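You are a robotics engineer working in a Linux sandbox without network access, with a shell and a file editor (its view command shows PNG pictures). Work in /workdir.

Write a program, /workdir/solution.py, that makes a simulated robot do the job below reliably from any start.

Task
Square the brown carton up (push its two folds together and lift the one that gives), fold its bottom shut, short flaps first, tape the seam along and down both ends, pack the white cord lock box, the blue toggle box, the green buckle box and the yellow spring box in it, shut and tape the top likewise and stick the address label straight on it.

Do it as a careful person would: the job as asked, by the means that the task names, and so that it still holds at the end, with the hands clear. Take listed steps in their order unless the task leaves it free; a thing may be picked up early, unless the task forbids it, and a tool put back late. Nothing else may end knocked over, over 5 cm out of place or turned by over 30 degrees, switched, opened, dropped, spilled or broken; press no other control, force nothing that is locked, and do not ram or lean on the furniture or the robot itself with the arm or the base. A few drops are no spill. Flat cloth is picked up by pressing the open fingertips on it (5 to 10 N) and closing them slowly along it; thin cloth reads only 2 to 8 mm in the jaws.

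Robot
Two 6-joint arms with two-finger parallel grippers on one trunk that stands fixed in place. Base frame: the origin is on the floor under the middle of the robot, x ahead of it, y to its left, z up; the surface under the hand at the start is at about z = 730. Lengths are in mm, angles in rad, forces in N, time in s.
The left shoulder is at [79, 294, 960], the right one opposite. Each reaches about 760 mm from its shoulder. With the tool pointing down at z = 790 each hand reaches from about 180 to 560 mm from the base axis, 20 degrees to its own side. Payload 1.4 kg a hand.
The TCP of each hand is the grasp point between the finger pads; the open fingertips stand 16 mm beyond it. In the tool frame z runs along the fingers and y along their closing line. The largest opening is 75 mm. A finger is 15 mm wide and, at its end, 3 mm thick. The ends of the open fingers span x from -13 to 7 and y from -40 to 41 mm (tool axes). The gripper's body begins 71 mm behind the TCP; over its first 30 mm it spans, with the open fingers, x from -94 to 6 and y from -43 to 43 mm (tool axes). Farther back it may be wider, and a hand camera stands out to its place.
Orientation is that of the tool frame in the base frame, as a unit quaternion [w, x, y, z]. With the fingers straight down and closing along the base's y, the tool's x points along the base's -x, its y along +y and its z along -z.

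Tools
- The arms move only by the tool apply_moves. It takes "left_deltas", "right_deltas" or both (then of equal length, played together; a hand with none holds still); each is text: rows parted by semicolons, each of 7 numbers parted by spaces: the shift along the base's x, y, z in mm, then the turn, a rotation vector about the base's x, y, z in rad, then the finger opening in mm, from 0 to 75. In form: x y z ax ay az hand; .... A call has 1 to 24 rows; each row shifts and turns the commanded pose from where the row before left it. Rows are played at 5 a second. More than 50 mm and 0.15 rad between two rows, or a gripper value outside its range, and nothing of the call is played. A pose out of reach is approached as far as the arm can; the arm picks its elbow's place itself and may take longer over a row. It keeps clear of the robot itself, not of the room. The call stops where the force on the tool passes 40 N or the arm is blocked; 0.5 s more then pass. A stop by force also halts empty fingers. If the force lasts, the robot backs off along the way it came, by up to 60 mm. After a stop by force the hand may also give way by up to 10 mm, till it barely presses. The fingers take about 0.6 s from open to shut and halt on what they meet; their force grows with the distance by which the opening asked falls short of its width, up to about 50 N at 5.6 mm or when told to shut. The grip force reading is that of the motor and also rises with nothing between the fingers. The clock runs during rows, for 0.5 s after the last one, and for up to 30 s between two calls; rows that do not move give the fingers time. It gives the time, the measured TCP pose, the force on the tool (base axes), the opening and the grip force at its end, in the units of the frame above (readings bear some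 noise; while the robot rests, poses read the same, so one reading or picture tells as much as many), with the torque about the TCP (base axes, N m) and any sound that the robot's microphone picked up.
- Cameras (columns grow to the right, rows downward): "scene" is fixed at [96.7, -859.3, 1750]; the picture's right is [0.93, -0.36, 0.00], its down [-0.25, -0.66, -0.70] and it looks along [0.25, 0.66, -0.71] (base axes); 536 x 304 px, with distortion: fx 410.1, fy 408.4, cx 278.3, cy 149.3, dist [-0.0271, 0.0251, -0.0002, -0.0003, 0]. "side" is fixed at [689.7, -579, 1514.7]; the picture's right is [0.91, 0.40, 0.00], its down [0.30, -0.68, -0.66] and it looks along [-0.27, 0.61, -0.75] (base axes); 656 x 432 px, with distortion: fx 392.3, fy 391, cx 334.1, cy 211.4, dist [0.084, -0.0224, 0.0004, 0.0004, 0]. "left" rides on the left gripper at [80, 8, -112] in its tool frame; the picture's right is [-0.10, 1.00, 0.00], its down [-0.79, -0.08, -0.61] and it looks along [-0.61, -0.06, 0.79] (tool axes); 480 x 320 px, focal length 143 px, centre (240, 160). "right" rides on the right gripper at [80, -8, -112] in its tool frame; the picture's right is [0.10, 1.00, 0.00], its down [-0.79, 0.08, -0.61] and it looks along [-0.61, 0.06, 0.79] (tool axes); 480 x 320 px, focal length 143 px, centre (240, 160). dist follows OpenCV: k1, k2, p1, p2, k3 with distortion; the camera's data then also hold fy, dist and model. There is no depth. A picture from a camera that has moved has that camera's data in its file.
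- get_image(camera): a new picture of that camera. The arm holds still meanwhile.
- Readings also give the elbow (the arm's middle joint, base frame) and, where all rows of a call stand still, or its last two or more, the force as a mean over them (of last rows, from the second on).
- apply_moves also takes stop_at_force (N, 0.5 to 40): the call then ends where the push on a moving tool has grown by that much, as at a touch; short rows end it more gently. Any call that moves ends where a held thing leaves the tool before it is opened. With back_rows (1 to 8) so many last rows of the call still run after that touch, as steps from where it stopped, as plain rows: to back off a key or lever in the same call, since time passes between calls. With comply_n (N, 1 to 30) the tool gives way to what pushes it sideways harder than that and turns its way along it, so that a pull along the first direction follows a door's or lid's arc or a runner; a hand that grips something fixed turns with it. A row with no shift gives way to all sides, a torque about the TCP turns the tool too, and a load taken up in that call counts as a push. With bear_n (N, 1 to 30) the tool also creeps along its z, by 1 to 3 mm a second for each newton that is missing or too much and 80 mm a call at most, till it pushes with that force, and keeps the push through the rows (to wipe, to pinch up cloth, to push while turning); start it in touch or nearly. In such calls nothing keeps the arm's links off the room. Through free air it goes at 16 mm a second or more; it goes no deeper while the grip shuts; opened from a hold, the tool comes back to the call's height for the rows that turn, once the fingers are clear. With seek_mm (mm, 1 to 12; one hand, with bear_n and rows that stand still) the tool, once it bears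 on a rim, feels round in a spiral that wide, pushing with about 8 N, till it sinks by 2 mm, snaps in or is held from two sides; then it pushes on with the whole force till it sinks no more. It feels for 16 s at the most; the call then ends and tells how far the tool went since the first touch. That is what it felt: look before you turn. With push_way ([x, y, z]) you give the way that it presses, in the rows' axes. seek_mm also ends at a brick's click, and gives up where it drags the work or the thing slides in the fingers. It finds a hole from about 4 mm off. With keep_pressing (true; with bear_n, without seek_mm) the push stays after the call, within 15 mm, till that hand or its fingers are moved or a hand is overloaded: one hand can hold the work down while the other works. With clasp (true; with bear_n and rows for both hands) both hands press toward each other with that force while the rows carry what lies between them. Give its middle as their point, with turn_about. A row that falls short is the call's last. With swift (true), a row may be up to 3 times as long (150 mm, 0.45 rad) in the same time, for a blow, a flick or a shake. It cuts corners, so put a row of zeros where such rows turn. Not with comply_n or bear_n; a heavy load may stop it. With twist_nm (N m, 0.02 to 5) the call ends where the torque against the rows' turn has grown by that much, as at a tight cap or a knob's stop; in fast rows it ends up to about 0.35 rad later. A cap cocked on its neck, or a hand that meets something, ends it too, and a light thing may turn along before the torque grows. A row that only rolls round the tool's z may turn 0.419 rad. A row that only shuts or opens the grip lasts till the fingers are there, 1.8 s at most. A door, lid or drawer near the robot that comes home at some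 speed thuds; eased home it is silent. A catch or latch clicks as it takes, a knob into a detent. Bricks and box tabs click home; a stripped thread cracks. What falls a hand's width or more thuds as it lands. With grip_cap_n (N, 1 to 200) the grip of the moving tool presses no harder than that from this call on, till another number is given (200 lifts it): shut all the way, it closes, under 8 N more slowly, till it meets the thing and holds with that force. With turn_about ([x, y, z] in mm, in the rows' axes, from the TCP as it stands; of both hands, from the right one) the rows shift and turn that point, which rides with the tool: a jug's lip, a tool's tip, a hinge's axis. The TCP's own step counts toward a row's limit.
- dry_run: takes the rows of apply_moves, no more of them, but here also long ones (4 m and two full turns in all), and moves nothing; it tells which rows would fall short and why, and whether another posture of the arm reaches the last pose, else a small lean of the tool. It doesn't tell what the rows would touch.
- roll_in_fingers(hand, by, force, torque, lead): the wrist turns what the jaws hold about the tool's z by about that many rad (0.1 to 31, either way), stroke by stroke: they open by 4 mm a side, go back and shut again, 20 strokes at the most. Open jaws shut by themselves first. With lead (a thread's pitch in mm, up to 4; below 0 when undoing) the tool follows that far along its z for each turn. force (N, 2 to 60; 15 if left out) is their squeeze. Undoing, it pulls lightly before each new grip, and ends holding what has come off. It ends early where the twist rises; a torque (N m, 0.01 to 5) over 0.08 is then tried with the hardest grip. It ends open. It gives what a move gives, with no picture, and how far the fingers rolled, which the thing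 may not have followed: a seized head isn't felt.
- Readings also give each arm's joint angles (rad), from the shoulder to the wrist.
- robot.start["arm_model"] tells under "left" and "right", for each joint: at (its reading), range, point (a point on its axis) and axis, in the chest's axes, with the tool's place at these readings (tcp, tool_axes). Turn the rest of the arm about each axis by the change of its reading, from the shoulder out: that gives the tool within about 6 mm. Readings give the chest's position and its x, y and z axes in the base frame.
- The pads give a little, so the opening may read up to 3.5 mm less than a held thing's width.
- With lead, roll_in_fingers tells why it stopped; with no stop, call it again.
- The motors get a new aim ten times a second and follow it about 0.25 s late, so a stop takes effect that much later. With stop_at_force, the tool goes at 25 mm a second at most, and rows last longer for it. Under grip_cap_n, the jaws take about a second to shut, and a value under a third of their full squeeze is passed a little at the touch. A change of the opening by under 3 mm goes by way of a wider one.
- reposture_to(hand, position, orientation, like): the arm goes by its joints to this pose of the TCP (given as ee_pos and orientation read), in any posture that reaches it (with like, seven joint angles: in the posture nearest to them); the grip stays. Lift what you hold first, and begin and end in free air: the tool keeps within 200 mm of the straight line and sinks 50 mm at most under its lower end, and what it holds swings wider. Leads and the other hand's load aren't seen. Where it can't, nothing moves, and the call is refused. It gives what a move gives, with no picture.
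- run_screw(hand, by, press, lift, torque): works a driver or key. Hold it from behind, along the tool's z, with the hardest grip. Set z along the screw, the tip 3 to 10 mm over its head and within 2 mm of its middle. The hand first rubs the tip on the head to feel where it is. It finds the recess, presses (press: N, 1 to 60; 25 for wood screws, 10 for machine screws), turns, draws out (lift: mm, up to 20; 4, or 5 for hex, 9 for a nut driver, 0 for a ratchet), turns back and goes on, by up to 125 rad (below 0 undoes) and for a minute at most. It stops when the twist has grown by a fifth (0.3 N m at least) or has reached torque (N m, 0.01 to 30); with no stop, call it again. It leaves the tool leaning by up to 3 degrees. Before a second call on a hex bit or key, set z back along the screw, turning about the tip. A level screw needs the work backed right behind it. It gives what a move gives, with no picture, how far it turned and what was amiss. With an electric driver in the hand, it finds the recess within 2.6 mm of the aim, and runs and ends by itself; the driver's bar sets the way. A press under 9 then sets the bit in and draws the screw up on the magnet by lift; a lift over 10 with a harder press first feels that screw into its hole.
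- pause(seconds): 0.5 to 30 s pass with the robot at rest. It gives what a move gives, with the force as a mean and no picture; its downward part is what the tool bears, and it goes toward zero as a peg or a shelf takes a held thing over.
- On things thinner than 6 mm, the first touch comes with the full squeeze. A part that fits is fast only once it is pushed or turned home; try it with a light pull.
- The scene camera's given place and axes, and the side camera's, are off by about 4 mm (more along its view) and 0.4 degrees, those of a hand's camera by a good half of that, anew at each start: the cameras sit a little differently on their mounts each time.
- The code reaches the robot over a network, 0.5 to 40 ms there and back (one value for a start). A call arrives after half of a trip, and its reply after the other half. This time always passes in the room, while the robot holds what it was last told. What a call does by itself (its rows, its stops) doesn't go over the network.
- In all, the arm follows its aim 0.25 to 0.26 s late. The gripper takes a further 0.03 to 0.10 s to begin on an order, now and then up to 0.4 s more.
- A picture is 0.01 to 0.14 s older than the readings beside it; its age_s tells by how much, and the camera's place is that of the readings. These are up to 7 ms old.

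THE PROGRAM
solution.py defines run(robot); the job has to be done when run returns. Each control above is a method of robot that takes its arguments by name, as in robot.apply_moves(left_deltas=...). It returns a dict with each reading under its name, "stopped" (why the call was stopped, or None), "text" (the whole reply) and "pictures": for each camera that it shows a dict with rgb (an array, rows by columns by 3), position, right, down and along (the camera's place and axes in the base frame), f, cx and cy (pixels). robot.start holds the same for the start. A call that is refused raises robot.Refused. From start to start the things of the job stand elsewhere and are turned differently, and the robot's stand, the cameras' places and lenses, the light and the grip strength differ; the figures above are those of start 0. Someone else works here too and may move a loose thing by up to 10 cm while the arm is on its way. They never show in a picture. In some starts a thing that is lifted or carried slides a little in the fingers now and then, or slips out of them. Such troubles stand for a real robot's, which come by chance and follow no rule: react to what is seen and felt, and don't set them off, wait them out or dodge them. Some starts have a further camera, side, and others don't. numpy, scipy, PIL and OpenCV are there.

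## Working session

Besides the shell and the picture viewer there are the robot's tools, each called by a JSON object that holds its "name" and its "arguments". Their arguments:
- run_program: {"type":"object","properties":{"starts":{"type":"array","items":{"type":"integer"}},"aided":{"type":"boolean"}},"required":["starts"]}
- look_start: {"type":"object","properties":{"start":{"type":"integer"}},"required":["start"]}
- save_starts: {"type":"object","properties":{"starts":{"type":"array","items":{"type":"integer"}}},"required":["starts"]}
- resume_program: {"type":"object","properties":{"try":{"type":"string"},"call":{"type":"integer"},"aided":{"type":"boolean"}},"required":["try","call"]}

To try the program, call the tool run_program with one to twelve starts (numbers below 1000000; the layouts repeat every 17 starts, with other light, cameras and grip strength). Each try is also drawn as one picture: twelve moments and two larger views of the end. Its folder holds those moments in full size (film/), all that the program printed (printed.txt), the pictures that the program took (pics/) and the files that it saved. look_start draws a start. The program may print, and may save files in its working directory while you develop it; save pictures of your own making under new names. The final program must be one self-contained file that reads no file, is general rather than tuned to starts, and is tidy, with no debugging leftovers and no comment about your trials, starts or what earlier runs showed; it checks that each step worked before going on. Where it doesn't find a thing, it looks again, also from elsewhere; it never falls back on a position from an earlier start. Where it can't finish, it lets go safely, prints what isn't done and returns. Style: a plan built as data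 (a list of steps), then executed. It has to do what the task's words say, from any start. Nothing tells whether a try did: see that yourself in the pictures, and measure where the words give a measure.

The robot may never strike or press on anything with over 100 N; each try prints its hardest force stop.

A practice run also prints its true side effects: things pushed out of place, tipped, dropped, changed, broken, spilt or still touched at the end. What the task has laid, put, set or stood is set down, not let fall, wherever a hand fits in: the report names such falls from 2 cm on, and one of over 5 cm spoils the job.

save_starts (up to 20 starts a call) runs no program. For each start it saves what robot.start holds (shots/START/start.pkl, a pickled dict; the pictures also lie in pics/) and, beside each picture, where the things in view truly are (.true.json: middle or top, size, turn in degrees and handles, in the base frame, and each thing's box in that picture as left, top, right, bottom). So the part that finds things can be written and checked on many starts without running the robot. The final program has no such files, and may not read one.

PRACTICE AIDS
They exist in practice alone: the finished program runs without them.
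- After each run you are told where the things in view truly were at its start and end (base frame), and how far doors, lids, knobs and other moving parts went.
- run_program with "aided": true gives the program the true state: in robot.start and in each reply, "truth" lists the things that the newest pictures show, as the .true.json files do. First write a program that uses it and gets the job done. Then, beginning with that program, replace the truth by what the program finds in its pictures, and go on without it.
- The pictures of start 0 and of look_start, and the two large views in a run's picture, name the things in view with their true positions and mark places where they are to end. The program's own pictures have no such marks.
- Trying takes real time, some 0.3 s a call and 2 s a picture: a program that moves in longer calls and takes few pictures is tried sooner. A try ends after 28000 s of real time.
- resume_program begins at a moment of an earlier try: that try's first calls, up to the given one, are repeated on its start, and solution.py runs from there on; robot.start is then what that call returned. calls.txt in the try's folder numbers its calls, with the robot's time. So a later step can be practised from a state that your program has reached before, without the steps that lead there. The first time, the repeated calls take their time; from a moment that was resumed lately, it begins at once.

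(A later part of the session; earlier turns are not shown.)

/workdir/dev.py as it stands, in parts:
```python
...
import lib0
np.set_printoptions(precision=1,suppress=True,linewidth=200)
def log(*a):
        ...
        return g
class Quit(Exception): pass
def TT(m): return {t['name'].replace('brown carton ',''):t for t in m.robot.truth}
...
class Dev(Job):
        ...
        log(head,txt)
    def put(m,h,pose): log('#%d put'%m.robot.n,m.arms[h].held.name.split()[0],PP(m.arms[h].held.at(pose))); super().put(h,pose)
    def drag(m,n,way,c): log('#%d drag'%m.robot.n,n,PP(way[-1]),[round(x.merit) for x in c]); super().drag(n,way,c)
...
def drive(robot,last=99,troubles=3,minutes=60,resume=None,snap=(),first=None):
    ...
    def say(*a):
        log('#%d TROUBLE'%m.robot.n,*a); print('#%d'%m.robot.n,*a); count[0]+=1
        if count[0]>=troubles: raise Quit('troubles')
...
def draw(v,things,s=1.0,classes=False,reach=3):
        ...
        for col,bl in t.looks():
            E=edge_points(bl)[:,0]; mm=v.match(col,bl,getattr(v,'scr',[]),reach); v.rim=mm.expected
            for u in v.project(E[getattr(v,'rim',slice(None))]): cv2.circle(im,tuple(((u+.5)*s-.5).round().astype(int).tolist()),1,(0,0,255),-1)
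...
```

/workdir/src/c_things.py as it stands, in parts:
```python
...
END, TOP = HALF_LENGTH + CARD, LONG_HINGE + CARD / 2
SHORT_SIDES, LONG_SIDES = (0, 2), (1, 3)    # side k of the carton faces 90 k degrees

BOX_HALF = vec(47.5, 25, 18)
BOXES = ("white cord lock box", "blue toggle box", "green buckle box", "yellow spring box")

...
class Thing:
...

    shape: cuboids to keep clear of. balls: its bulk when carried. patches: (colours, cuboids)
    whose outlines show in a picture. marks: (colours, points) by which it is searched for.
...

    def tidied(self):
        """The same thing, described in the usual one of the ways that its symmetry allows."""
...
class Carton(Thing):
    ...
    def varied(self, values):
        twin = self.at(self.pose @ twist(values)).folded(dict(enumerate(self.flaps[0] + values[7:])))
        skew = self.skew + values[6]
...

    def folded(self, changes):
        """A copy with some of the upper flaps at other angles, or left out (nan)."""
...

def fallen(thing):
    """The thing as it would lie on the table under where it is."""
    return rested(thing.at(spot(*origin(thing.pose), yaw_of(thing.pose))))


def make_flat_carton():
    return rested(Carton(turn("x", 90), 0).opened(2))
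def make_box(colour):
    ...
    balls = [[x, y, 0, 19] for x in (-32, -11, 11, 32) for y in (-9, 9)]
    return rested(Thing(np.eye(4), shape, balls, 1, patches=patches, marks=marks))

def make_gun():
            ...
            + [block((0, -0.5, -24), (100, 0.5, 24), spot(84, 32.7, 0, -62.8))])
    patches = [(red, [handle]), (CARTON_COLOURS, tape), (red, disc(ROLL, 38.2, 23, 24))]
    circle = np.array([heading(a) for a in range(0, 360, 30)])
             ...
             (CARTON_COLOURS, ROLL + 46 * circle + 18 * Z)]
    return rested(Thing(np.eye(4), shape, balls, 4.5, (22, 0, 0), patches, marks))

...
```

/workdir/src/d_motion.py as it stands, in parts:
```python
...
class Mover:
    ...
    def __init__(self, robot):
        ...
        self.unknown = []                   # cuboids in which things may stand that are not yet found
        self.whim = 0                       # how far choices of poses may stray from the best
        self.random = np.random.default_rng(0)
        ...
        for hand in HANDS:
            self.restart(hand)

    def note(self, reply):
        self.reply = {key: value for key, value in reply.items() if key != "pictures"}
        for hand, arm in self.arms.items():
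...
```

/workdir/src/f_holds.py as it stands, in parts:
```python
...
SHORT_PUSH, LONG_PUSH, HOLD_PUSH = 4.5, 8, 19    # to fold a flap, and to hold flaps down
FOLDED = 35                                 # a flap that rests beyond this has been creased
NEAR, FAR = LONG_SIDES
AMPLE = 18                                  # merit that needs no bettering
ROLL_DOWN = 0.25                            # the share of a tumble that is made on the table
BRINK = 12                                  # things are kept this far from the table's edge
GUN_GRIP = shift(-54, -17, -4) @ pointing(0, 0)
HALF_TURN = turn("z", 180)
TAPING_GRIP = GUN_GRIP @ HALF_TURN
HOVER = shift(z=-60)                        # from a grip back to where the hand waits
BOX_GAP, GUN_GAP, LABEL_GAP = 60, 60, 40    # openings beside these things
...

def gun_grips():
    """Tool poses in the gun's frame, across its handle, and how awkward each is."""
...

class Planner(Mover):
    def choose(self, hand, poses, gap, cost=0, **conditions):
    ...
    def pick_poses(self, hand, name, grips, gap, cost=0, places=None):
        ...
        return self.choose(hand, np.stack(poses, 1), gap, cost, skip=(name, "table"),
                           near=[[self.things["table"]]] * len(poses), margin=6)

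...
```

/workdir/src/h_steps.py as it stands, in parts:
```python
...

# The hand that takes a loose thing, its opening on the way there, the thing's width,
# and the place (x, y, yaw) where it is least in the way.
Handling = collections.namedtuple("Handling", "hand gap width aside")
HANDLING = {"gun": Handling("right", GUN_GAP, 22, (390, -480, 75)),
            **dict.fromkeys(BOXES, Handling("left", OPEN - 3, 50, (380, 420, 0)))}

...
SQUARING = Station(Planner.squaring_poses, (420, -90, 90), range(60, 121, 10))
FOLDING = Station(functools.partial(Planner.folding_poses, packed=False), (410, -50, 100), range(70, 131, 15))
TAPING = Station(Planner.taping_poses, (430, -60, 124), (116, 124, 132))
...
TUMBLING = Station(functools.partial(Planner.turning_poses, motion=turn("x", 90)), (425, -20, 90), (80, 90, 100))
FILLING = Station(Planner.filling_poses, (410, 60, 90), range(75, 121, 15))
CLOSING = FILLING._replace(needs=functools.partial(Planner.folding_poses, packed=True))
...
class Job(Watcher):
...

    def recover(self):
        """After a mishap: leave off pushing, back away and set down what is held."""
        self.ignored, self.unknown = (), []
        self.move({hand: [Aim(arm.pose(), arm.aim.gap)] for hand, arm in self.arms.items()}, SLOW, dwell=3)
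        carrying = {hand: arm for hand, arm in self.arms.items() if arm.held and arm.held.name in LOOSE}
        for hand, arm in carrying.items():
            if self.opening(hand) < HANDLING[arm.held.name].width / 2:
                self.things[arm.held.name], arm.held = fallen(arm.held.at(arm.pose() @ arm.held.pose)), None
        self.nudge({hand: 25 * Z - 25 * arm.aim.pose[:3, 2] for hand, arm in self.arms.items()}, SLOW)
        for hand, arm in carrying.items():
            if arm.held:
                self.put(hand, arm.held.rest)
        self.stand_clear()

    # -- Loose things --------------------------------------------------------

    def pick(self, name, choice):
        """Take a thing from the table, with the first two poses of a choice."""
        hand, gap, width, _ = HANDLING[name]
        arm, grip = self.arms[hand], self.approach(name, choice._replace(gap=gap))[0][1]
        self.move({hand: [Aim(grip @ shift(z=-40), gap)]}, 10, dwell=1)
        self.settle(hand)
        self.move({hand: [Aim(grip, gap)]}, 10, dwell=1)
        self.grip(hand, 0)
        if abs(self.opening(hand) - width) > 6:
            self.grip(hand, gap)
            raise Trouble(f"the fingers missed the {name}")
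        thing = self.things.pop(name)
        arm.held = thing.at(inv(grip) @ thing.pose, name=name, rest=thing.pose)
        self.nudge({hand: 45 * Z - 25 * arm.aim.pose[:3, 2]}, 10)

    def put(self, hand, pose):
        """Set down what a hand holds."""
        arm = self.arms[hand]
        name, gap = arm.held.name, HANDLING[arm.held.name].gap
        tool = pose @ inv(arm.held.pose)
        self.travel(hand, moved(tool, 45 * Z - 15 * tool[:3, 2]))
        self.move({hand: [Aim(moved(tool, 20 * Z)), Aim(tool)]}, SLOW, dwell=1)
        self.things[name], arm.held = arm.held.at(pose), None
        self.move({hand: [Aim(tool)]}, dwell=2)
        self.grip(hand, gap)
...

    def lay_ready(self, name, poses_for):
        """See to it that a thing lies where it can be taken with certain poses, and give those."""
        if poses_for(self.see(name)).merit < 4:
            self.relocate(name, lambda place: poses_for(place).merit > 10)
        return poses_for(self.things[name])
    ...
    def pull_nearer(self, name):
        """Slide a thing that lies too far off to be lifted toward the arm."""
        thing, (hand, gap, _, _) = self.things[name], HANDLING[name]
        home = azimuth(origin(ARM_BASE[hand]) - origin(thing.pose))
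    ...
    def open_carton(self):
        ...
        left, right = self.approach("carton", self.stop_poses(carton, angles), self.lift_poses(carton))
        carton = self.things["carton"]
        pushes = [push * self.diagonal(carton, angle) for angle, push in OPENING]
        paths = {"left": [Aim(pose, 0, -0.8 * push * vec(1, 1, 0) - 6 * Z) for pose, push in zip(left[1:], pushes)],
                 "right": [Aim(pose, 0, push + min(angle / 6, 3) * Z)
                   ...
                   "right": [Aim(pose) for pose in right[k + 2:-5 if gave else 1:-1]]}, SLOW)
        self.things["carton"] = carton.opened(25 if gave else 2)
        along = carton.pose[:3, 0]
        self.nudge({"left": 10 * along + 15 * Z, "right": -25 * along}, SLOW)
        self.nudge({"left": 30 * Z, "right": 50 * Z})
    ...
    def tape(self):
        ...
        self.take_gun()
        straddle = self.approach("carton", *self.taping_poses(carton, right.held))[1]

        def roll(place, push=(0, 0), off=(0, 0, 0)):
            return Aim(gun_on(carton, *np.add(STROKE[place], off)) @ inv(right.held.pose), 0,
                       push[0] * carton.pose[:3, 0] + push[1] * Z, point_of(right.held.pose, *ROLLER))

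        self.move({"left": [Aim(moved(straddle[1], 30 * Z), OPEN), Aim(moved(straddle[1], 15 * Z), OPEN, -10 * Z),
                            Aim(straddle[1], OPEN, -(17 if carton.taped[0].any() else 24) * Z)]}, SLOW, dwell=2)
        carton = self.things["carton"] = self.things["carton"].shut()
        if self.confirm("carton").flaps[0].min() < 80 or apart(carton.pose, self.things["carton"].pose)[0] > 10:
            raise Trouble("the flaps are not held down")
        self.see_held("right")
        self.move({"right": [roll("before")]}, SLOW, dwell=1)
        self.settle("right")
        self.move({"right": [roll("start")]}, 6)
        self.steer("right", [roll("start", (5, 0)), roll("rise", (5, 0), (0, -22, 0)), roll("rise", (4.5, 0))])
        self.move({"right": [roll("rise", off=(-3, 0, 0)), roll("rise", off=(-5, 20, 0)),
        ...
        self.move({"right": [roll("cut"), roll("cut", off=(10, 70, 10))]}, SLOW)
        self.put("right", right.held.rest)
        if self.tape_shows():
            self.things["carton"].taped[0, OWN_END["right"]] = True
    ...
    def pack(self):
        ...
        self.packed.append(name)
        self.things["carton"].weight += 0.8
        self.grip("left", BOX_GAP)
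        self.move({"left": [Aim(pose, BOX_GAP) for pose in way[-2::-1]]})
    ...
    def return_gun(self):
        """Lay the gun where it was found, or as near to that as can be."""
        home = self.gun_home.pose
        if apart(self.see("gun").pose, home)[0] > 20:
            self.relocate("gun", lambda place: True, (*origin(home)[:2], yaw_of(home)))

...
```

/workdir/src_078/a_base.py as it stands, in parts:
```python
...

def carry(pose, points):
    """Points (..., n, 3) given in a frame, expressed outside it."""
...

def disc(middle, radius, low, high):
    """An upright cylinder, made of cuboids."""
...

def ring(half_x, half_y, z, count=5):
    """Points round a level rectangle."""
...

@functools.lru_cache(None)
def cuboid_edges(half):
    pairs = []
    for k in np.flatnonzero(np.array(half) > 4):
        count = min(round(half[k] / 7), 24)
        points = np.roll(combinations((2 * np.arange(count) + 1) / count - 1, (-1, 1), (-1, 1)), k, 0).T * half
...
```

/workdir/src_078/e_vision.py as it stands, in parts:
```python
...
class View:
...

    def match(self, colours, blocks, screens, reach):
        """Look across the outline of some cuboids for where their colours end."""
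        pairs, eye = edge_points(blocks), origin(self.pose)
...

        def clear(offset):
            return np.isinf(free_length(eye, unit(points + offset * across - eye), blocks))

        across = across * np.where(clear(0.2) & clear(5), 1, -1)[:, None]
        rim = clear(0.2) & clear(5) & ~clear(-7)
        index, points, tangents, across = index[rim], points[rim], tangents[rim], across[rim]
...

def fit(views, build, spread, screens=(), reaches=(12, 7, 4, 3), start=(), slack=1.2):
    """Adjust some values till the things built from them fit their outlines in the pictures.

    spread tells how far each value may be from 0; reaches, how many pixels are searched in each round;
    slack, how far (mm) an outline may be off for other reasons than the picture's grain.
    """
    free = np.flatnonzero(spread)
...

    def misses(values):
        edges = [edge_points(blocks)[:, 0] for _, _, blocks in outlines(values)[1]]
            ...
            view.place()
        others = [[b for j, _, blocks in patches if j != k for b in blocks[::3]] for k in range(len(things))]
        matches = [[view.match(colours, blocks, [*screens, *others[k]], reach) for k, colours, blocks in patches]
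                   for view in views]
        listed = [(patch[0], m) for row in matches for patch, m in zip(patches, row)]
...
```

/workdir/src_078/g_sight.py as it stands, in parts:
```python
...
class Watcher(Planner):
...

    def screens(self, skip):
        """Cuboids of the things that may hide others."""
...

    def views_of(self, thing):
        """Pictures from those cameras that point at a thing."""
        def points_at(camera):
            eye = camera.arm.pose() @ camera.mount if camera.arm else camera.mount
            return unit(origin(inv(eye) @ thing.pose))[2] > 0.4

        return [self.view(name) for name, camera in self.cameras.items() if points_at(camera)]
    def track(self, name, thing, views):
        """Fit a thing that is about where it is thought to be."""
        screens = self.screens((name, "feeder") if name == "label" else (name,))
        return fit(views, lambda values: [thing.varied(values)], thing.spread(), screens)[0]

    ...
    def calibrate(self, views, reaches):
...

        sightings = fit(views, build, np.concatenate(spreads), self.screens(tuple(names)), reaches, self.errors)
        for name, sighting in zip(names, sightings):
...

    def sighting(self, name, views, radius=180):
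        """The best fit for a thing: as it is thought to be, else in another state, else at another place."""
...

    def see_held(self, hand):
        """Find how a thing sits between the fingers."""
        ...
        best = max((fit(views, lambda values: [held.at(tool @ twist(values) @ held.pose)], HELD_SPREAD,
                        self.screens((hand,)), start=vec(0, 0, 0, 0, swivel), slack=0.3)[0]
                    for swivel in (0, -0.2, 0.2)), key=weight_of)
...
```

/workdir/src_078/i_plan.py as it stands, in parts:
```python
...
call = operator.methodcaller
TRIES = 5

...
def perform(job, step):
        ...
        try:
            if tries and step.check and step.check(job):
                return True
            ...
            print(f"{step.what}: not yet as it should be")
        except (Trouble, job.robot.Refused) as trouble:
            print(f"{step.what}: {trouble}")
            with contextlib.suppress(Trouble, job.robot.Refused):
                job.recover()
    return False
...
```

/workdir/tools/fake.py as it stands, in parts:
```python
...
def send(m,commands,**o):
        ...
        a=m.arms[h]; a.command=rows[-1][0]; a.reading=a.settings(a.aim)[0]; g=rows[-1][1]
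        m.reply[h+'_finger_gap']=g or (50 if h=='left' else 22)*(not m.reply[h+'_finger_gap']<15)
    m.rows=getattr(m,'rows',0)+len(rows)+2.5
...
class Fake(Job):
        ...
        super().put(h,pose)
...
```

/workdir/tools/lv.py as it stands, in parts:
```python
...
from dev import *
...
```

```bash
cd /workdir && export OMP_NUM_THREADS=1 && cat > /tmp/e1.py <<'EOF'
import sys; sys.path.insert(0,'/workdir/tools')
from ed import *
between('a_base.py','def disc(','def ring(','''def disc(middle, radius, low, high, step=15):
    """An upright cylinder, made of cuboids."""
    long, wide = radius * cos(step / 2 - 7.5), radius * sin(step / 2)
    return [block((-long, -wide, low), (long, wide, high), spot(*middle, a)) for a in range(0, 180, step)]


''')
edit('a_base.py',('''def carry(pose''','''def tilt_of(pose):
    return np.degrees(np.arccos(np.clip(pose[..., 2, 2], -1, 1)))


def carry(pose'''))
between('c_things.py','    shape: cuboids to keep clear of.','    def tidied(','''    shape: cuboids to keep clear of. core: cuboids that are surely solid. balls: its bulk when carried.
    patches: (colours, cuboids) whose outlines show in a picture. marks: (colours, points) by which it
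    is searched for. falls: the ways in which it may come to lie once it is shaken, as by a fall.
    """

    def __init__(self, pose, shape, balls=(), weight=0, middle=(0, 0, 0), patches=(), marks=(), core=(), falls=()):
        self.pose, self.shape, self.core, self.patches, self.own_marks = pose, shape, core, patches, marks
        self.balls, self.weight, self.middle = np.array(balls, float), weight, vec(*middle)
        self.falls, self.shaken = falls, False

    def looks(self):
        return [(colours, [(self.pose @ pose, half) for pose, half in blocks])
                for colours, blocks in self.patches]

    def marks(self):
        return [(colours, carry(self.pose, points)) for colours, points in self.own_marks]

    def solid(self):
        return Thing(self.pose, self.core)

    def spread(self):
        """How far each of the values of varied may go."""
        return vec(40, 40, 0, 0, 0, 0.3) + self.shaken * vec(0, 0, 6, 0.12, 0.12, 0)

    def varied(self, values):
        middle = origin(self.pose)
        return self.at(moved(twist(values) @ moved(self.pose, -middle), middle))

    def variants(self):
        """Other states in which the thing may be found."""
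        return []

    def attitudes(self):
        """Other ways in which the thing may be found lying."""
        return [self.at(spot(*origin(self.pose)[:2], TABLE, 0) @ fall) for fall in self.falls if self.shaken]

''')
between('c_things.py','''        twin = self.at(self.pose @ twist(values)).folded(''','    def folded(','''        twin = super().varied(values).folded(dict(enumerate(self.flaps[0] + values[7:])))
        skew = self.skew + values[6]
        return twin.opened(skew + 90) if self.lies() else twin.at(twin.pose, skew=skew)

    def variants(self):
        if self.lies():
            return [self.opened(angle) for angle in (2, 22, 45, 70, 90, 110) if self.flaps.max() < FOLDED]
        groups = [(NEAR,), (FAR,), LONG_SIDES] + [(side,) for side in SHORT_SIDES if self.flaps[0, FAR] < FOLDED]
        return [self.folded(dict.fromkeys(sides, angle)) for sides in groups for angle in (0, 26, 53, 90)
                if abs(angle - self.flaps[0, sides]).min() > 15 and not self.taped[0].any()]

    def attitudes(self):
        return [rested(self.at(self.pose @ turn("x", tumble))).tidied() for tumble in (-90, 90) if self.skew > -30]

''')
edit('c_things.py',
("# side k of the carton faces 90 k degrees\n","# side k of the carton faces 90 k degrees\nNEAR, FAR = LONG_SIDES\nFOLDED = 35                                 # a flap that rests beyond this has been creased\n"),
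('''def fallen(thing):
    """The thing as it would lie on the table under where it is."""''','''def levelled(thing):
    """The thing as it would lie upright on the table, under where it is."""'''),
('''    return rested(Thing(np.eye(4), shape, balls, 1, patches=patches, marks=marks))''',
'''    falls = [shift(z=abs(way[2, :3]) @ BOX_HALF) @ way for way in FACES]
    return rested(Thing(np.eye(4), shape, balls, 1, (0, 0, 0), patches, marks, padded(shape, -2), falls))'''),
('BOX_HALF = vec','''FACES = np.concatenate([turn("x", vec(0, 90, -90, 180)), turn("y", vec(90, -90))])    # turns that bring each up
BOX_HALF = vec'''),
('''    patches = [(red, [handle]), (CARTON_COLOURS, tape), (red, disc(ROLL, 38.2, 23, 24))]''',
'''    patches = [(red, [handle]), (CARTON_COLOURS, tape)] + [(red, disc(ROLL, 38.2, z, z + 1)) for z in (23, -24)]
    core = disc(ROLL, ROLL_RADIUS - 3, -22, 22, 45) + [
        block((-40, -36, -30), (60, 24, -28)), block((0, -40, -30), (110, 0, -28), spot(58, 24, 0, -37))]
    falls = [shift(z=z) @ turn("y", pitch) @ turn("x", roll)
             for z, pitch, roll in ((29, 0, 0), (46, -7, 90), (49, -22, -90), (58, 0, -90), (26, 0, 180))]'''),
('(22, 0, 0), patches, marks))','(22, 0, 0), patches, marks, core, falls))'))
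edit('f_holds.py',("FOLDED = 35                                 # a flap that rests beyond this has been creased\nNEAR, FAR = LONG_SIDES\n",""),
('''GUN_GRIP = shift(-54, -17, -4) @ pointing(0, 0)
HALF_TURN = turn("z", 180)
TAPING_GRIP = GUN_GRIP @ HALF_TURN
''','''TAPING_GRIP = shift(-54, -17, -4) @ pointing(0, 0, 180)
'''),
('''                           near=[[self.things["table"]]] * len(poses), margin=6)''',
'''                           near=[[self.things["table"], place.solid()] for place in places for _ in range(2)], margin=5)'''))
between('f_holds.py','def gun_grips(','class Planner','''def lifting_grips(name, thing):
    """Tool poses in the frame of a box or the gun, from the side that is up, and how awkward each is."""
    face = FACES[(thing.pose @ FACES)[:, 2, 2].argmax()]
    if name == "gun":
        end, lean = combinations((0, 180), (-10, 0, 10, 20))
        return (shift(-68 + 14 * end / 180, -17) @ face @ shift(z=-4 * abs(face[2, 2])) @ pointing(0, lean, end),
                abs(lean) / 3)
    grips, cost = box_grips((0,) if thing.shaken else (0, 15), range(-20, 51, 10), (0,) if thing.shaken else range(-24, 25, 8))
    return face @ shift(z=abs(face[:3, 2]) @ BOX_HALF - BOX_HALF[2]) @ grips, cost


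def righting(thing):
    """How a thing lies after at most a quarter turn toward upright, and the part of that turn left to its weight."""
    tilt, axis = tilt_of(thing.pose), unit(np.cross(Z, thing.pose[2, :3]))
    if tilt > 135:
        return thing.at(thing.pose @ turn("x", 90)), turn("x", -18)
    return (thing.at(thing.pose @ twist(np.r_[0, 0, 0, np.radians(tilt) * axis])),
            twist(np.r_[0, 0, 0, -np.radians(max(tilt - 55, 0)) * axis]))


''')
edit('e_vision.py',
('''    def match(self, colours, blocks, screens, reach):
        """Look across the outline of some cuboids for where their colours end."""''',
'''    def match(self, colours, blocks, screens, alike, reach):
        """Look across the outline of some cuboids for where their colours end.

        It cannot be seen behind the screens, nor against cuboids that are alike in colour.
        """'''),
('''        def clear(offset):
            return np.isinf(free_length(eye, unit(points + offset * across - eye), blocks))
''','''        def clear(offset, cuboids=blocks):
            return np.isinf(free_length(eye, unit(points + offset * across - eye), cuboids))
'''),
('rim = clear(0.2) & clear(5) & ~clear(-7)','rim = clear(0.2) & clear(5, blocks + alike) & ~clear(-7)'),
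('def fit(views, build, spread, screens=(),','def fit(views, build, spread, others=(),'),
('''    spread tells how far each value may be from 0; reaches, how many pixels are searched in each round;
    slack, how far (mm) an outline may be off for other reasons than the picture's grain.
''','''    spread tells how far each value may be from 0; others, what else stands there; reaches, how many pixels
    are searched in each round; slack, how far (mm) an outline may be off for other reasons than the grain.
'''),
('''        others = [[b for j, _, blocks in patches if j != k for b in blocks[::3]] for k in range(len(things))]
        matches = [[view.match(colours, blocks, [*screens, *others[k]], reach) for k, colours, blocks in patches]
''','''        screens = [[b for other in (*others, thing.solid()) for b in other.blocks()]
                   + [b for j, _, blocks in patches if j != k for b in blocks[::3]] for k, thing in enumerate(things)]
        matches = [[view.match(colours, blocks, screens[k], alike(colours), reach) for k, colours, blocks in patches]
'''),
('''    def misses(values):''','''    @functools.lru_cache(None)
    def alike(colours):
        return [b for other in others for own, blocks in other.looks() if set(own) & set(colours) for b in blocks]

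    def misses(values):'''))
between('g_sight.py','    def screens(','    def views_of(','''    def others(self, skip):
        """The things that may hide some named ones."""
        return ([thing for name, thing in self.things.items() if name not in (*skip, "table", "room")]
                + [arm.held.at(arm.pose() @ arm.held.pose) for hand, arm in self.arms.items()
                   if arm.held and hand not in skip])

    def screens(self, skip):
        return [b for thing in self.others(skip) for b in thing.blocks()]

''')
edit('g_sight.py',
('''        screens = self.screens((name, "feeder") if name == "label" else (name,))
        return fit(views, lambda values: [thing.varied(values)], thing.spread(), screens)[0]''',
'''        others = self.others((name, "feeder") if name == "label" else (name,))
        return fit(views, lambda values: [thing.varied(values)], thing.spread(), others)[0]'''),
('self.screens(tuple(names))','self.others(names)'),('self.screens((hand,))','self.others((hand,))'),
('''            eye = camera.arm.pose() @ camera.mount if camera.arm else camera.mount
            return unit(origin(inv(eye) @ thing.pose))[2] > 0.4
''','''            return not camera.arm or unit(origin(inv(camera.arm.pose() @ camera.mount) @ thing.pose))[2] > 0.4
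'''))
between('g_sight.py','    def sighting(','    def see_held(','''    def sighting(self, name, thing, views, attitudes=(), radius=180):
        """The best fit for a thing: as it is thought to be, else in another state, else at another place."""
        best = self.track(name, thing, views)
        for _ in range(2):
            if best.missed > 10:
                best = better(best, [self.track(name, other, views) for other in best.thing.variants()])
        if best.missed > 0.3 * best.found or radius > 200 or thing.shaken:
            chart = Chart(views)
            near = norm(chart.cells - origin(thing.pose)[:2], axis=1) < radius
            found = (self.search(name, guess, chart, near) for guess in (thing, *attitudes))
            if thing.shaken:
                return max(found, key=lambda other: weight_of(other) + 4 * other.thing.pose[2, 2])
            for other in found:
                best = better(best, [other])
                if clear(best, 0.75):
                    break
        return best

    def see(self, name):
        """Where and how a thing is now. One that is shaken is looked at from several sides."""
        thing = self.things[name]
        if name in self.seen:
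            return thing
        best = None
        for count, views in enumerate(self.glances(name, thing)):
            sighting = self.sighting(name, thing, views, thing.attitudes(), 180 + 300 * (count // 2))
            if thing.shaken and tilt_of(sighting.thing.pose) < 7:
                level = self.track(name, levelled(sighting.thing).at(levelled(sighting.thing).pose, shaken=False), views)
                sighting = better(level, [sighting])
            self.peek("see", name, sighting, views)
            if clear(sighting, 0.7 if count < 2 else 0.55):
                best = sighting.thing
                self.record(name, best)
                if count >= 2 * thing.shaken:
                    break
        if not best:
            raise Trouble(f"the {name} is not to be seen")
        self.seen.add(name)
        return self.things[name]

    def confirm(self, name, expected=None):
        """Look at a thing from where the hands are: it may have been moved while they came."""
        thing = expected or self.things[name]
        sighting = self.sighting(name, thing, self.views_of(thing))
        self.peek("confirm", name, sighting, self.views_of(thing))
        if sighting.missed > sighting.found + 5:
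            raise Trouble(f"the {name} is no longer where it was")
        self.record(name, sighting.thing if clear(sighting) else thing)
        return self.things[name]

''')
edit('g_sight.py',("if best.missed > 0.3 * best.found or radius > 200 or thing.shaken:","if best.missed > 0.3 * best.found or radius > 200 or thing.shaken and attitudes:"),
("            if thing.shaken:\n                return max","            if thing.shaken and attitudes:\n                return max"),
("levelled(sighting.thing).at(levelled(sighting.thing).pose, shaken=False)","levelled(sighting.thing, shaken=False)"))
edit('c_things.py',("def levelled(thing):","def levelled(thing, **changes):"),("yaw_of(thing.pose))))\n\n\ndef make_flat","yaw_of(thing.pose)), **changes))\n\n\ndef make_flat"))
edit('h_steps.py',("(410, -50, 100), range(70, 131, 15)","(400, -10, 100), range(70, 131, 15)"),("(410, 60, 90), range(75, 121, 15)","(405, 60, 100), range(70, 121, 10)"),
('''the thing's width,
# and''','''the thing's sizes where it is gripped,
# the squeeze that it bears, and'''),
('"hand gap width aside"','"hand gap sizes squeeze aside"'),('GUN_GAP, 22, (390','GUN_GAP, (0, 22, 30), 200, (390'),('OPEN - 3, 50, (380','OPEN - 3, 2 * BOX_HALF, 20, (380'),
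('''        thing, (hand, gap, _, _) = self''','''        thing, (hand, gap, *_) = self'''),
('''        if poses_for(self.see(name)).merit < 4:
''','''        self.set_upright(name)
        if poses_for(self.see(name)).merit < 4:
'''),
('''        self.things["carton"].weight += 0.8
''','''        carton = self.things["carton"]
        carton.weight, carton.middle = carton.weight + 0.8, np.mean(SLOTS[:len(self.packed)], 0)[0] * X
'''))
between('h_steps.py','    def recover(','    def lay_ready(','''    def recover(self):
        """After a mishap, get back to empty hands that stand clear, as far as that can be done."""
        self.ignored, self.unknown = (), []
        for remedy in (self.ease_off, self.back_away, self.set_down, self.stand_clear, self.find_shaken):
            with contextlib.suppress(Trouble, self.robot.Refused):
                remedy()

    def ease_off(self):
        self.wait(1)
        for hand, arm in self.arms.items():
            if arm.held and arm.held.name in LOOSE and (hand == self.slipped or self.opening(hand) < 10):
                self.things[arm.held.name] = levelled(arm.held.at(arm.pose() @ arm.held.pose), shaken=True)
                arm.held = None
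        self.slipped = None
        self.move({hand: [Aim(arm.pose(), arm.aim.gap)] for hand, arm in self.arms.items()}, SLOW, dwell=1)

    def back_away(self):
        """Draw the hands back, and lift them till they are free."""
        def hemmed_in(hand):
            balls = self.standing_balls(hand)
            return (block_distance(balls[:, :3], self.screens(HANDS)) - balls[:, 3]).min() < 10

        self.nudge({hand: 25 * Z - 25 * arm.aim.pose[:3, 2] for hand, arm in self.arms.items()}, SLOW)
        for hand in filter(hemmed_in, 4 * HANDS):
            self.nudge({hand: 35 * Z}, SLOW)

    def set_down(self):
        """Put a box or the gun back where it was taken from."""
        for hand, arm in self.arms.items():
            if arm.held and arm.held.name in LOOSE:
                with contextlib.suppress(NoWay):
                    self.park(OTHER[hand])
                self.put(hand, arm.held.rest)

    def find_shaken(self):
        for name in self.loose():
            if self.things[name].shaken:
                self.see(name)

    # -- Loose things --------------------------------------------------------

    def pick(self, name, choice):
        """Take a thing from the table, with the first two poses of a choice."""
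        hand, gap, sizes, squeeze, _ = HANDLING[name]
        arm, grip = self.arms[hand], self.approach(name, choice._replace(gap=gap))[0][1]
        thing = self.things[name]
        self.move({hand: [Aim(grip @ shift(z=-40), gap)]}, 10, dwell=1)
        self.settle(hand)
        self.move({hand: [Aim(grip, gap)]}, 10, dwell=1)
        self.grip(hand, 0, grip_cap_n=squeeze)
        if abs(self.opening(hand) - sizes[abs(grip[:3, 1] @ thing.pose[:3, :3]).argmax()]) > 6:
            self.grip(hand, gap)
            self.things[name] = thing.at(thing.pose, shaken=True)
            raise Trouble(f"the fingers missed the {name}")
        arm.held = self.things.pop(name).at(inv(grip) @ thing.pose, name=name, rest=thing.pose)
        self.nudge({hand: 45 * Z - 25 * arm.aim.pose[:3, 2]}, 10)

    def put(self, hand, pose):
        """Set down what a hand holds."""
        arm = self.arms[hand]
        tool, gap = pose @ inv(arm.held.pose), min(self.opening(hand) + 26, OPEN - 3)
        self.travel(hand, moved(tool, 45 * Z - 15 * tool[:3, 2]))
        self.move({hand: [Aim(moved(tool, 20 * Z)), Aim(tool)]}, SLOW, dwell=1)
        self.things[arm.held.name], arm.held = arm.held.at(pose), None
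        self.move({hand: [Aim(tool)]}, dwell=2)
        self.grip(hand, gap)
        self.move({hand: [Aim(tool @ HOVER, gap)]})

    def relocate(self, name, suitable=bool, ideal=None):
        """Move a box or the gun to a suitable place, near an ideal one or else off to the side.

        If it lies askew, it is set down so that it tips toward upright.
        """
        hand, gap, *_, aside = HANDLING[name]
        grips, cost = lifting_grips(name, self.things[name])
        for _ in range(2):
            if self.pick_poses(hand, name, grips, gap).merit < 3:
                self.pull_nearer(name)
        thing, ideal = self.things[name], ideal or aside
        righted, lean = righting(thing)
        tips = tilt_of(lean) > 1

        def released(place):
            return rested(place.at(place.pose @ lean), tips * (38 - 0.8 * tilt_of(lean)))

        def needs(place):
            yield self.pick_poses(hand, name, grips, gap, cost, [thing, released(place)])

        yaws = ideal[2] + (np.arange(-180, 180, 20) if name == "gun" or tips else np.arange(-100, 101, 25))
        goal = self.best_place(filter(suitable, self.free_places(name, righted, ideal, yaws, (300, 540), 10 + 15 * tips)), needs)
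        if goal is None:
            raise NoRoom(f"no place for the {name}")
        self.pick(name, next(needs(goal)))
        self.put(hand, released(goal).pose)
        self.things[name] = goal
        self.see(name)

    def set_upright(self, name):
        for _ in range(4):
            if not self.see(name).shaken:
                return
            self.relocate(name)
        raise Trouble(f"the {name} does not come to lie upright")

''')
between('h_steps.py','''        straddle = self.approach("carton", *self.taping_poses''','''        self.see_held("right")''','''        straddle = self.approach("carton", *self.taping_poses(carton, right.held))[1]
        sprung = self.things["carton"]

        def roll(place, push=(0, 0), off=(0, 0, 0)):
            return Aim(gun_on(carton, *np.add(STROKE[place], off)) @ inv(right.held.pose), 0,
                       push[0] * carton.pose[:3, 0] + push[1] * Z, point_of(right.held.pose, *ROLLER))

        hold = -(HOLD_PUSH + 5 * (not sprung.taped[0].any())) * Z - 2 * sprung.pose[:3, 0]
        self.move({"left": [Aim(moved(straddle[1], 30 * Z), OPEN), Aim(moved(straddle[1], 15 * Z), OPEN, -10 * Z),
                            Aim(straddle[1], OPEN, hold)]}, SLOW, dwell=2)
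        carton = self.confirm("carton", sprung.shut())
        self.things["carton"] = sprung.at(carton.pose)
        if carton.flaps[0].min() < 80 or apart(carton.pose, sprung.pose)[0] > 14:
            raise Trouble("the flaps are not held down")
''')
edit('h_steps.py',('''[roll("start", (5, 0)), roll("rise", (5, 0), (0, -22, 0)), roll("rise", (4.5, 0))]''','''[roll("start", (4.8, 0)), roll("rise", (4.8, 0), (0, -22, 0)), roll("rise", (4.5, 0))]'''),
('''        self.put("right", right.held.rest)
''','''        self.things["carton"] = carton
        self.put("right", right.held.rest)
'''),
('''self.relocate("gun", lambda place: True, (*origin''','''self.relocate("gun", ideal=(*origin'''),
('''        home = self.gun_home.pose
''','''        home = self.gun_home.pose
        self.set_upright("gun")
'''))
edit('i_plan.py',('TRIES = 5','TRIES = 6'),
('''            if tries and step.check''','''            job.set_down()
            if tries and step.check'''),
('except (Trouble, job.robot.Refused) as trouble:','except Exception as trouble:'),
('''            with contextlib.suppress(Trouble, job.robot.Refused):
                job.recover()''','''            with contextlib.suppress(Exception):
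                job.recover()'''))
edit('d_motion.py',('''        self.whim = 0  ''','''        self.slipped = None                 # the hand from which a thing has just slipped
        self.whim = 0  '''),
('''                    self.restart(hand)
                raise''','''                    self.restart(hand)
                    if f"({hand} hand): the held thing left" in self.reply["text"]:
                        self.slipped = hand
                raise'''))
s=open('/workdir/dev.py').read()
s=s.replace("class Quit(Exception)","class Quit(BaseException)").replace("getattr(v,'scr',[]),reach)","getattr(v,'scr',[])+t.solid().blocks(),[],reach)")
s=s.replace("""        log('#%d TROUBLE'%m.robot.n,*a);""","""        if sys.exc_info()[0] and not issubclass(sys.exc_info()[0],Trouble): import traceback; log(traceback.format_exc())
        log('#%d TROUBLE'%m.robot.n,*a);""")
s=s.replace("    def put(m,h,pose):","""    def restart(m,h):
        a=m.arms[h]
        if a.command is not None: log('  !! %d stop %s trail %.0fmm %.0fdeg F%s push %s'%(m.robot.n,h,*apart(a.command,m.read_pose(h)),np.round(m.reply[h+'_wrist_force']),a.aim.force.round()))
        super().restart(h)
    def recover(m):
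        try: super().recover()
        except Exception: import traceback; log(traceback.format_exc()); raise
    def put(m,h,pose):""")
s=s.replace("np.set_printoptions","Thing.core=Thing.falls=(); Thing.shaken=False; Mover.slipped=None\nnp.set_printoptions")
open('/workdir/dev.py','w').write(s)
EOF
python /tmp/e1.py; sed -i "s/x=m.sighting(n,o\['views'\])/x=m.sighting(n,m.things[n],o['views'])/" tools/lv.py; cat > /tmp/t.py <<'EOF'
import sys; sys.path[:0]=['/workdir','/workdir/tools']
from dev import *
for st,lo,hi in ((7,305,335),(10,420,440),(0,72,90)):
  for f in sorted(glob.glob(rundir(78,st)+'/v*s.pk')):
    id=os.path.basename(f)[1:-3]
    if not lo<int(id[:3])<hi or 'car' in id: continue
    o=look(78,st,id); m=o['m']; n=o['name']; t0=time.time(); th=SMALL_THINGS[n].at(m.things[n].pose,shaken=True)
    for k in m.things:
        if k in SMALL_THINGS: m.things[k]=SMALL_THINGS[k].at(m.things[k].pose)
    chart=Chart(o['views']); near=norm(chart.cells-origin(th.pose)[:2],axis=1)<180
    R=[m.search(n,g,chart,near) for g in th.attitudes()]; s=max(R,key=weight_of); t=o['T'].get('red tape gun' if n=='gun' else n)
    print(st,id,len(o['views']),['%d/%d'%r[1:3] for r in R],PP(s.thing),'z%.0f tilt %.0f d%.1f'%(s.thing.pose[2,3],tilt_of(s.thing.pose),s.doubt),t and (t['centre'],t['yaw'],t['tilt']),'%.1fs'%(time.time()-t0))
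EOF
python /tmp/t.py
```

```text
7 309guns 3 ['77/157', '111/31', '74/62', '64/69', '47/59'] 458,-397/89 z776 tilt 88 d1.9 ([464.0, -399.0, 776.0], 91.0, 90) 2.9s
7 314guns 4 ['49/132', '190/43', '124/91', '108/78', '67/78'] 458,-397/89 z777 tilt 88 d1.4 ([464.0, -399.0, 776.0], 91.0, 90) 3.7s
7 319guns 4 ['62/275', '259/55', '240/106', '174/104', '75/121'] 458,-397/89 z777 tilt 88 d1.1 ([464.0, -399.0, 776.0], 91.0, 90) 3.9s
7 324guns 4 ['60/262', '248/59', '198/115', '324/120', '81/132'] 459,-398/90 z777 tilt 89 d1.2 ([464.0, -399.0, 776.0], 91.0, 90) 3.9s
7 329guns 4 ['51/231', '231/55', '142/137', '137/127', '79/130'] 459,-398/90 z779 tilt 89 d1.2 ([464.0, -399.0, 776.0], 91.0, 90) 4.0s
10 427guns 3 ['77/77', '51/46', '127/19', '133/16', '37/63'] 579,-261/133 z778 tilt 91 d2.3 ([572.0, -257.0, 779.0], 132.0, 90) 3.2s
10 432guns 4 ['107/114', '65/87', '168/22', '174/23', '51/108'] 579,-260/133 z778 tilt 90 d1.6 ([572.0, -257.0, 779.0], 132.0, 90) 3.8s
10 437guns 4 ['40/112', '23/88', '91/56', '88/51', '15/77'] 564,-245/131 z794 tilt 87 d2.4 ([557.0, -241.0, 793.0], 132.0, 90) 3.5s
```

```bash
cd /workdir && export OMP_NUM_THREADS=1 && cat > /tmp/e1.py <<'EOF'
import sys; sys.path.insert(0,'/workdir/tools')
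from ed import *
between('f_holds.py','def righting(','class Planner','''def righting(thing, way):
    """A thing after at most a quarter turn toward upright, and how it leans, and how high, when let go for that."""
    tilt, axis = tilt_of(thing.pose), unit(np.cross(Z, thing.pose[2, :3]))
    if tilt > 135:
        return thing.at(thing.pose @ turn("x", 90 * way)), turn("x", -18 * way), 18
    whole, lean = (twist(np.r_[0, 0, 0, np.radians(angle) * axis]) for angle in (tilt, -35 * (tilt > 45)))
    return thing.at(thing.pose @ whole), lean, 9 * (tilt > 45)


''')
between('h_steps.py','''        righted, lean = righting(thing)''','''        self.things[name] = goal''','''        righted, lean, above = righting(thing, self.random.choice((-1, 1)))

        def released(place):
            return rested(place.at(place.pose @ lean), above)

        def needs(place):
            yield self.pick_poses(hand, name, grips, gap - 14 * (above > 0), cost, [thing, released(place)])

        yaws = ideal[2] + (np.arange(-180, 180, 20) if name == "gun" or above else np.arange(-100, 101, 25))
        goal = self.best_place(filter(suitable, self.free_places(name, righted, ideal, yaws, (300, 540), 10 + above)), needs)
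        if goal is None:
            raise NoRoom(f"no place for the {name}")
        self.pick(name, next(needs(goal)))
        self.put(hand, released(goal).pose)
''')
edit('g_sight.py',("weight_of(other) + 4 * other.thing.pose[2, 2]","other.found - 3 * other.missed + 6 * other.thing.pose[2, 2]"))
EOF
python /tmp/e1.py; cat > tools/ask.py <<'EOF'
"""dry test of setting fallen things upright"""
import sys; sys.path[:0]=['/workdir','/workdir/tools']
from fake import *
def see(m,n):
    t=m.things[n]
    if t.shaken:
        F=max(t.falls,key=lambda f:f[2,:3]@t.pose[2,:3]); d=t.pose@inv(F); m.things[n]=t.at(spot(*origin(t.pose)[:2],TABLE,yaw_of(d))@F,shaken=F[2,2]<.9)
    return m.things[n]
Fake.see=see
import io
for n,xy in (('gun',(450,-330)),(BOXES[1],(420,230))):
  for k,F in list(enumerate(SMALL_THINGS[n].falls))[1:]:
    out=[]
    for yaw in range(-30,180,40):
        m=pickle.load(open('/tmp/f0_7.pk','rb')); m.robot=make(0).robot
        for b in BOXES: m.things.pop(b)
        m.things['gun']=SMALL_THINGS['gun'].at(m.things['gun'].pose)
        m.things[n]=SMALL_THINGS[n].at(spot(*xy,TABLE,yaw)@F,shaken=True); t0=time.time()
        with contextlib.redirect_stdout(io.StringIO()) as f:
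            try: m.stand_clear(); m.set_upright(n); r='ok'
            except Trouble as e: r=str(e)[:12]
        out.append('%s%s %.0fs'%(r,'D'*f.getvalue().count('drag'),time.time()-t0))
    print(n[:3],k,out,flush=True)
EOF
timeout 550 python tools/ask.py
```

```text
gun 1 ['no place forDD 8s', 'no room for D 0s', 'the fingers  0s', 'the fingers  0s', 'the fingers  1s', 'no room for D 0s']
gun 2 ['the fingers  1s', 'no room for D 0s', 'the fingers  1s', 'the fingers  3s', 'no room for D 0s', 'no room for D 0s']
gun 3 ['the fingers  1s', 'the fingers  1s', 'the fingers  1s', 'the fingers  1s', 'the fingers  2s', 'the fingers  2s']
gun 4 ['no room for DD 1s', 'no room for D 0s', 'no room for D 1s', 'the fingers  9s', 'no room for D 10s', 'no room for D 0s']
blu 1 ['the fingers  1s', 'the fingers  1s', 'the fingers  1s', 'the fingers  1s', 'the fingers  2s', 'the fingers  1s']
blu 2 ['the fingers  0s', 'the fingers  0s', 'the fingers  0s', 'the fingers  0s', 'the fingers  2s', 'the fingers  1s']
blu 3 ['the fingers  1s', 'the fingers  1s', 'the fingers  1s', 'the fingers  1s', 'the fingers  3s', 'the fingers  3s']
blu 4 ['ok 1s', 'ok 0s', 'ok 0s', 'ok 0s', 'ok 1s', 'ok 1s']
blu 5 ['ok 0s', 'ok 0s', 'ok 1s', 'no place for 2s', 'no place for 2s', 'ok 2s']
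```

```bash
cd /workdir && export OMP_NUM_THREADS=1 && cat > /tmp/t.py <<'EOF'
import sys; sys.path[:0]=['/workdir','/workdir/tools']
from dev import *
g=make_gun(); hb=hand_balls(60); nb=len(PALM_BALLS)+2*(len(FINGER_BALLS)-4)
for k,F in enumerate(g.falls):
    t=g.at(shift(z=TABLE)@F); G,_=lifting_grips('gun',t)
    for dx in (0,-20,-45):
        B=carry_balls(t.pose@shift(dx)@G,hb)
        print(k,dx,'core',(block_distance(B[:,:nb,:3],t.solid().blocks())-B[:,:nb,3]).min(1).round(),'table',(B[:,:nb,2]-B[:,:nb,3]-TABLE).min(1).round(),'tips',(B[:,:,2]-B[:,:,3]-TABLE).min(1).round())
EOF
python /tmp/t.py
```

```text
0 0 core [-9.  1. 12. 22. 27. 32. 35. 39.] table [30. 36. 36. 35. 36. 36. 30. 25.] tips [8. 9. 9. 9. 9. 9. 8. 7.]
0 -20 core [ 4. 14. 25. 36. 44. 47. 49. 50.] table [30. 36. 36. 35. 36. 36. 30. 25.] tips [8. 9. 9. 9. 9. 9. 8. 7.]
0 -45 core [ 7. 24. 41. 58. 57. 65. 67. 70.] table [30. 36. 36. 35. 36. 36. 30. 25.] tips [8. 9. 9. 9. 9. 9. 8. 7.]
1 0 core [-15.  -9.  -4.  -1.   1.   6.   9.  12.] table [30. 32. 31. 30. 34. 30. 24. 18.] tips [4. 5. 5. 5. 6. 6. 5. 4.]
1 -20 core [-13.  -4.  -1.   8.   9.  25.  29.  32.] table [28. 29. 29. 27. 31. 27. 21. 15.] tips [2. 2. 2. 3. 4. 3. 2. 2.]
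1 -45 core [ 1. 10. 18. 28. 10. 34. 54. 57.] table [25. 26. 25. 24. 28. 24. 18. 12.] tips [-1. -1. -1. -0.  1.  0. -1. -1.]
2 0 core [-4. -4. -1.  4.  3.  6.  9. 12.] table [50. 49. 47. 45. 49. 43. 37. 20.] tips [23. 23. 24. 25. 27. 26. 26. 20.]
2 -20 core [ 1. 10. 14. 20. 22. 25. 29. 32.] table [42. 41. 40. 38. 41. 35. 29. 13.] tips [16. 16. 17. 18. 20. 19. 19. 13.]
2 -45 core [ 8. 18. 29. 40. 47. 50. 54. 57.] table [33. 32. 30. 28. 32. 26. 20.  3.] tips [ 6.  7.  7.  8. 10. 10.  9.  3.]
3 0 core [-4. -4. -1.  4.  3.  6.  9. 12.] table [80. 86. 86. 85. 86. 86. 80. 75.] tips [58. 59. 59. 59. 59. 59. 58. 57.]
3 -20 core [ 1. 10. 14. 20. 22. 25. 29. 32.] table [80. 86. 86. 85. 86. 86. 80. 75.] tips [58. 59. 59. 59. 59. 59. 58. 57.]
3 -45 core [ 8. 18. 29. 40. 47. 50. 54. 57.] table [80. 86. 86. 85. 86. 86. 80. 75.] tips [58. 59. 59. 59. 59. 59. 58. 57.]
4 0 core [-12.  -7.  -2.  -2.  -0.   6.  12.  16.] table [27. 33. 33. 32. 33. 33. 27. 22.] tips [5. 6. 6. 6. 6. 6. 5. 4.]
4 -20 core [-11.  -7.   2.  12.  19.  25.  30.  34.] table [27. 33. 33. 32. 33. 33. 27. 22.] tips [5. 6. 6. 6. 6. 6. 5. 4.]
4 -45 core [-3.  9. 19. 30. 43. 50. 55. 58.] table [27. 33. 33. 32. 33. 33. 27. 22.] tips [5. 6. 6. 6. 6. 6. 5. 4.]
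```

```bash
cd /workdir && export OMP_NUM_THREADS=1 && cat > /tmp/e1.py <<'EOF'
import sys; sys.path.insert(0,'/workdir/tools')
from ed import *
between('f_holds.py','''        end, lean = combinations((0, 180), (-10, 0, 10, 20))''','''    grips, cost = box_grips((0,) if''','''        along, end, lean = combinations((-54, -62, -70), (0, 180), range(-10, 41, 10))
        return (shift(along, -17) @ face @ shift(z=-4 * abs(face[2, 2])) @ pointing(0, lean, end),
                abs(lean) / 3 - along / 3)
''')
s=open('/workdir/tools/fake.py').read()
s=s.replace("""    def drag(m,n""","""    def pick(m,n,c): m.width=HANDLING[n].sizes[abs(c.poses[1][:3,1]@m.things[n].pose[:3,:3]).argmax()]; super().pick(n,c)
    def drag(m,n""").replace("(50 if h=='left' else 22)","getattr(m,'width',30)")
open('/workdir/tools/fake.py','w').write(s)
EOF
python /tmp/e1.py; timeout 550 python tools/ask.py
```

```text
gun 1 ['ok 2s', 'no room for D 0s', 'ok 0s', 'ok 1s', 'ok 1s', 'no room for D 0s']
gun 2 ['ok 2s', 'no room for D 0s', 'ok 1s', 'ok 3s', 'no room for D 0s', 'no room for D 0s']
gun 3 ['ok 1s', 'ok 1s', 'ok 1s', 'ok 1s', 'ok 2s', 'ok 2s']
gun 4 ['ok 3s', 'ok 3s', 'no place for 9s', 'ok 5s', 'ok 4s', 'no room for D 0s']
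blu 1 ['ok 0s', 'ok 1s', 'ok 1s', 'ok 1s', 'ok 2s', 'ok 1s']
blu 2 ['ok 0s', 'ok 0s', 'ok 0s', 'ok 0s', 'ok 2s', 'ok 1s']
blu 3 ['ok 1s', 'ok 1s', 'ok 1s', 'ok 1s', 'ok 2s', 'ok 2s']
blu 4 ['ok 0s', 'ok 0s', 'ok 0s', 'ok 0s', 'ok 1s', 'ok 1s']
blu 5 ['ok 0s', 'ok 0s', 'ok 1s', 'no place for 2s', 'no place for 2s', 'ok 2s']
```

```bash
cd /workdir && export OMP_NUM_THREADS=1 && cat > /tmp/t.py <<'EOF'
import sys; sys.path[:0]=['/workdir','/workdir/tools']
from fake import *
m=pickle.load(open('/tmp/f0_7.pk','rb')); g=make_gun(); print({n:PP(t) for n,t in m.things.items() if n in('label','carton','stand')})
for k,yaw in ((1,10),(1,170),(2,10),(2,130),(2,170),(4,170)):
    t=m.things['gun']=g.at(spot(450,-330,TABLE,yaw)@g.falls[k],shaken=True); G,_=lifting_grips('gun',t); a=m.arms['right']
    q,s=a.solve(t.pose@G); q2,s2=a.solve(t.pose@G@HOVER); i=np.minimum(s,s2).argmax()
    print(k,yaw,'spare',(np.minimum(s,s2)[:12]*10).round(),q2[i],'merit %.0f'%m.pick_poses('right','gun',G,60).merit)
EOF
python /tmp/t.py
```

```text
{'carton': '410,-5/100', 'stand': '700,48/0', 'label': '643,-318/-16'}
1 10 spare [ 6.  8.  8.  6.  4.  2. -8. -8. -8. -8. -8. -8.] [-0.1  0.4  2.   0.6  1.5 -0.3] merit 0
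1 170 spare [-10. -11. -11. -11. -11. -11.   2.   0.  -3.  -4.  -6.  -8.] [-0.1  0.9  1.2  1.   1.6  0.1] merit -7
2 10 spare [ 9.  7.  5.  3.  1. -0. -8. -8. -7. -8. -8. -9.] [-0.1  0.3  2.   0.6  1.5 -0.3] merit -3
2 130 spare [-5. -5. -6. -7. -8. -9. -0. -3. -4. -5. -7. -8.] [-0.3  1.2  0.6  1.5  1.5  0.6] merit -109
2 170 spare [-11. -11. -11. -11. -11. -11.  -2.  -4.  -6.  -8.  -9. -10.] [-0.1  1.4  0.2  1.7  1.6  0.1] merit -132
4 170 spare [-11. -11. -11. -11. -11. -11.   4.   2.  -2.  -3.  -5.  -7.] [-0.1  0.8  1.4  0.8  1.6  0. ] merit 1
```

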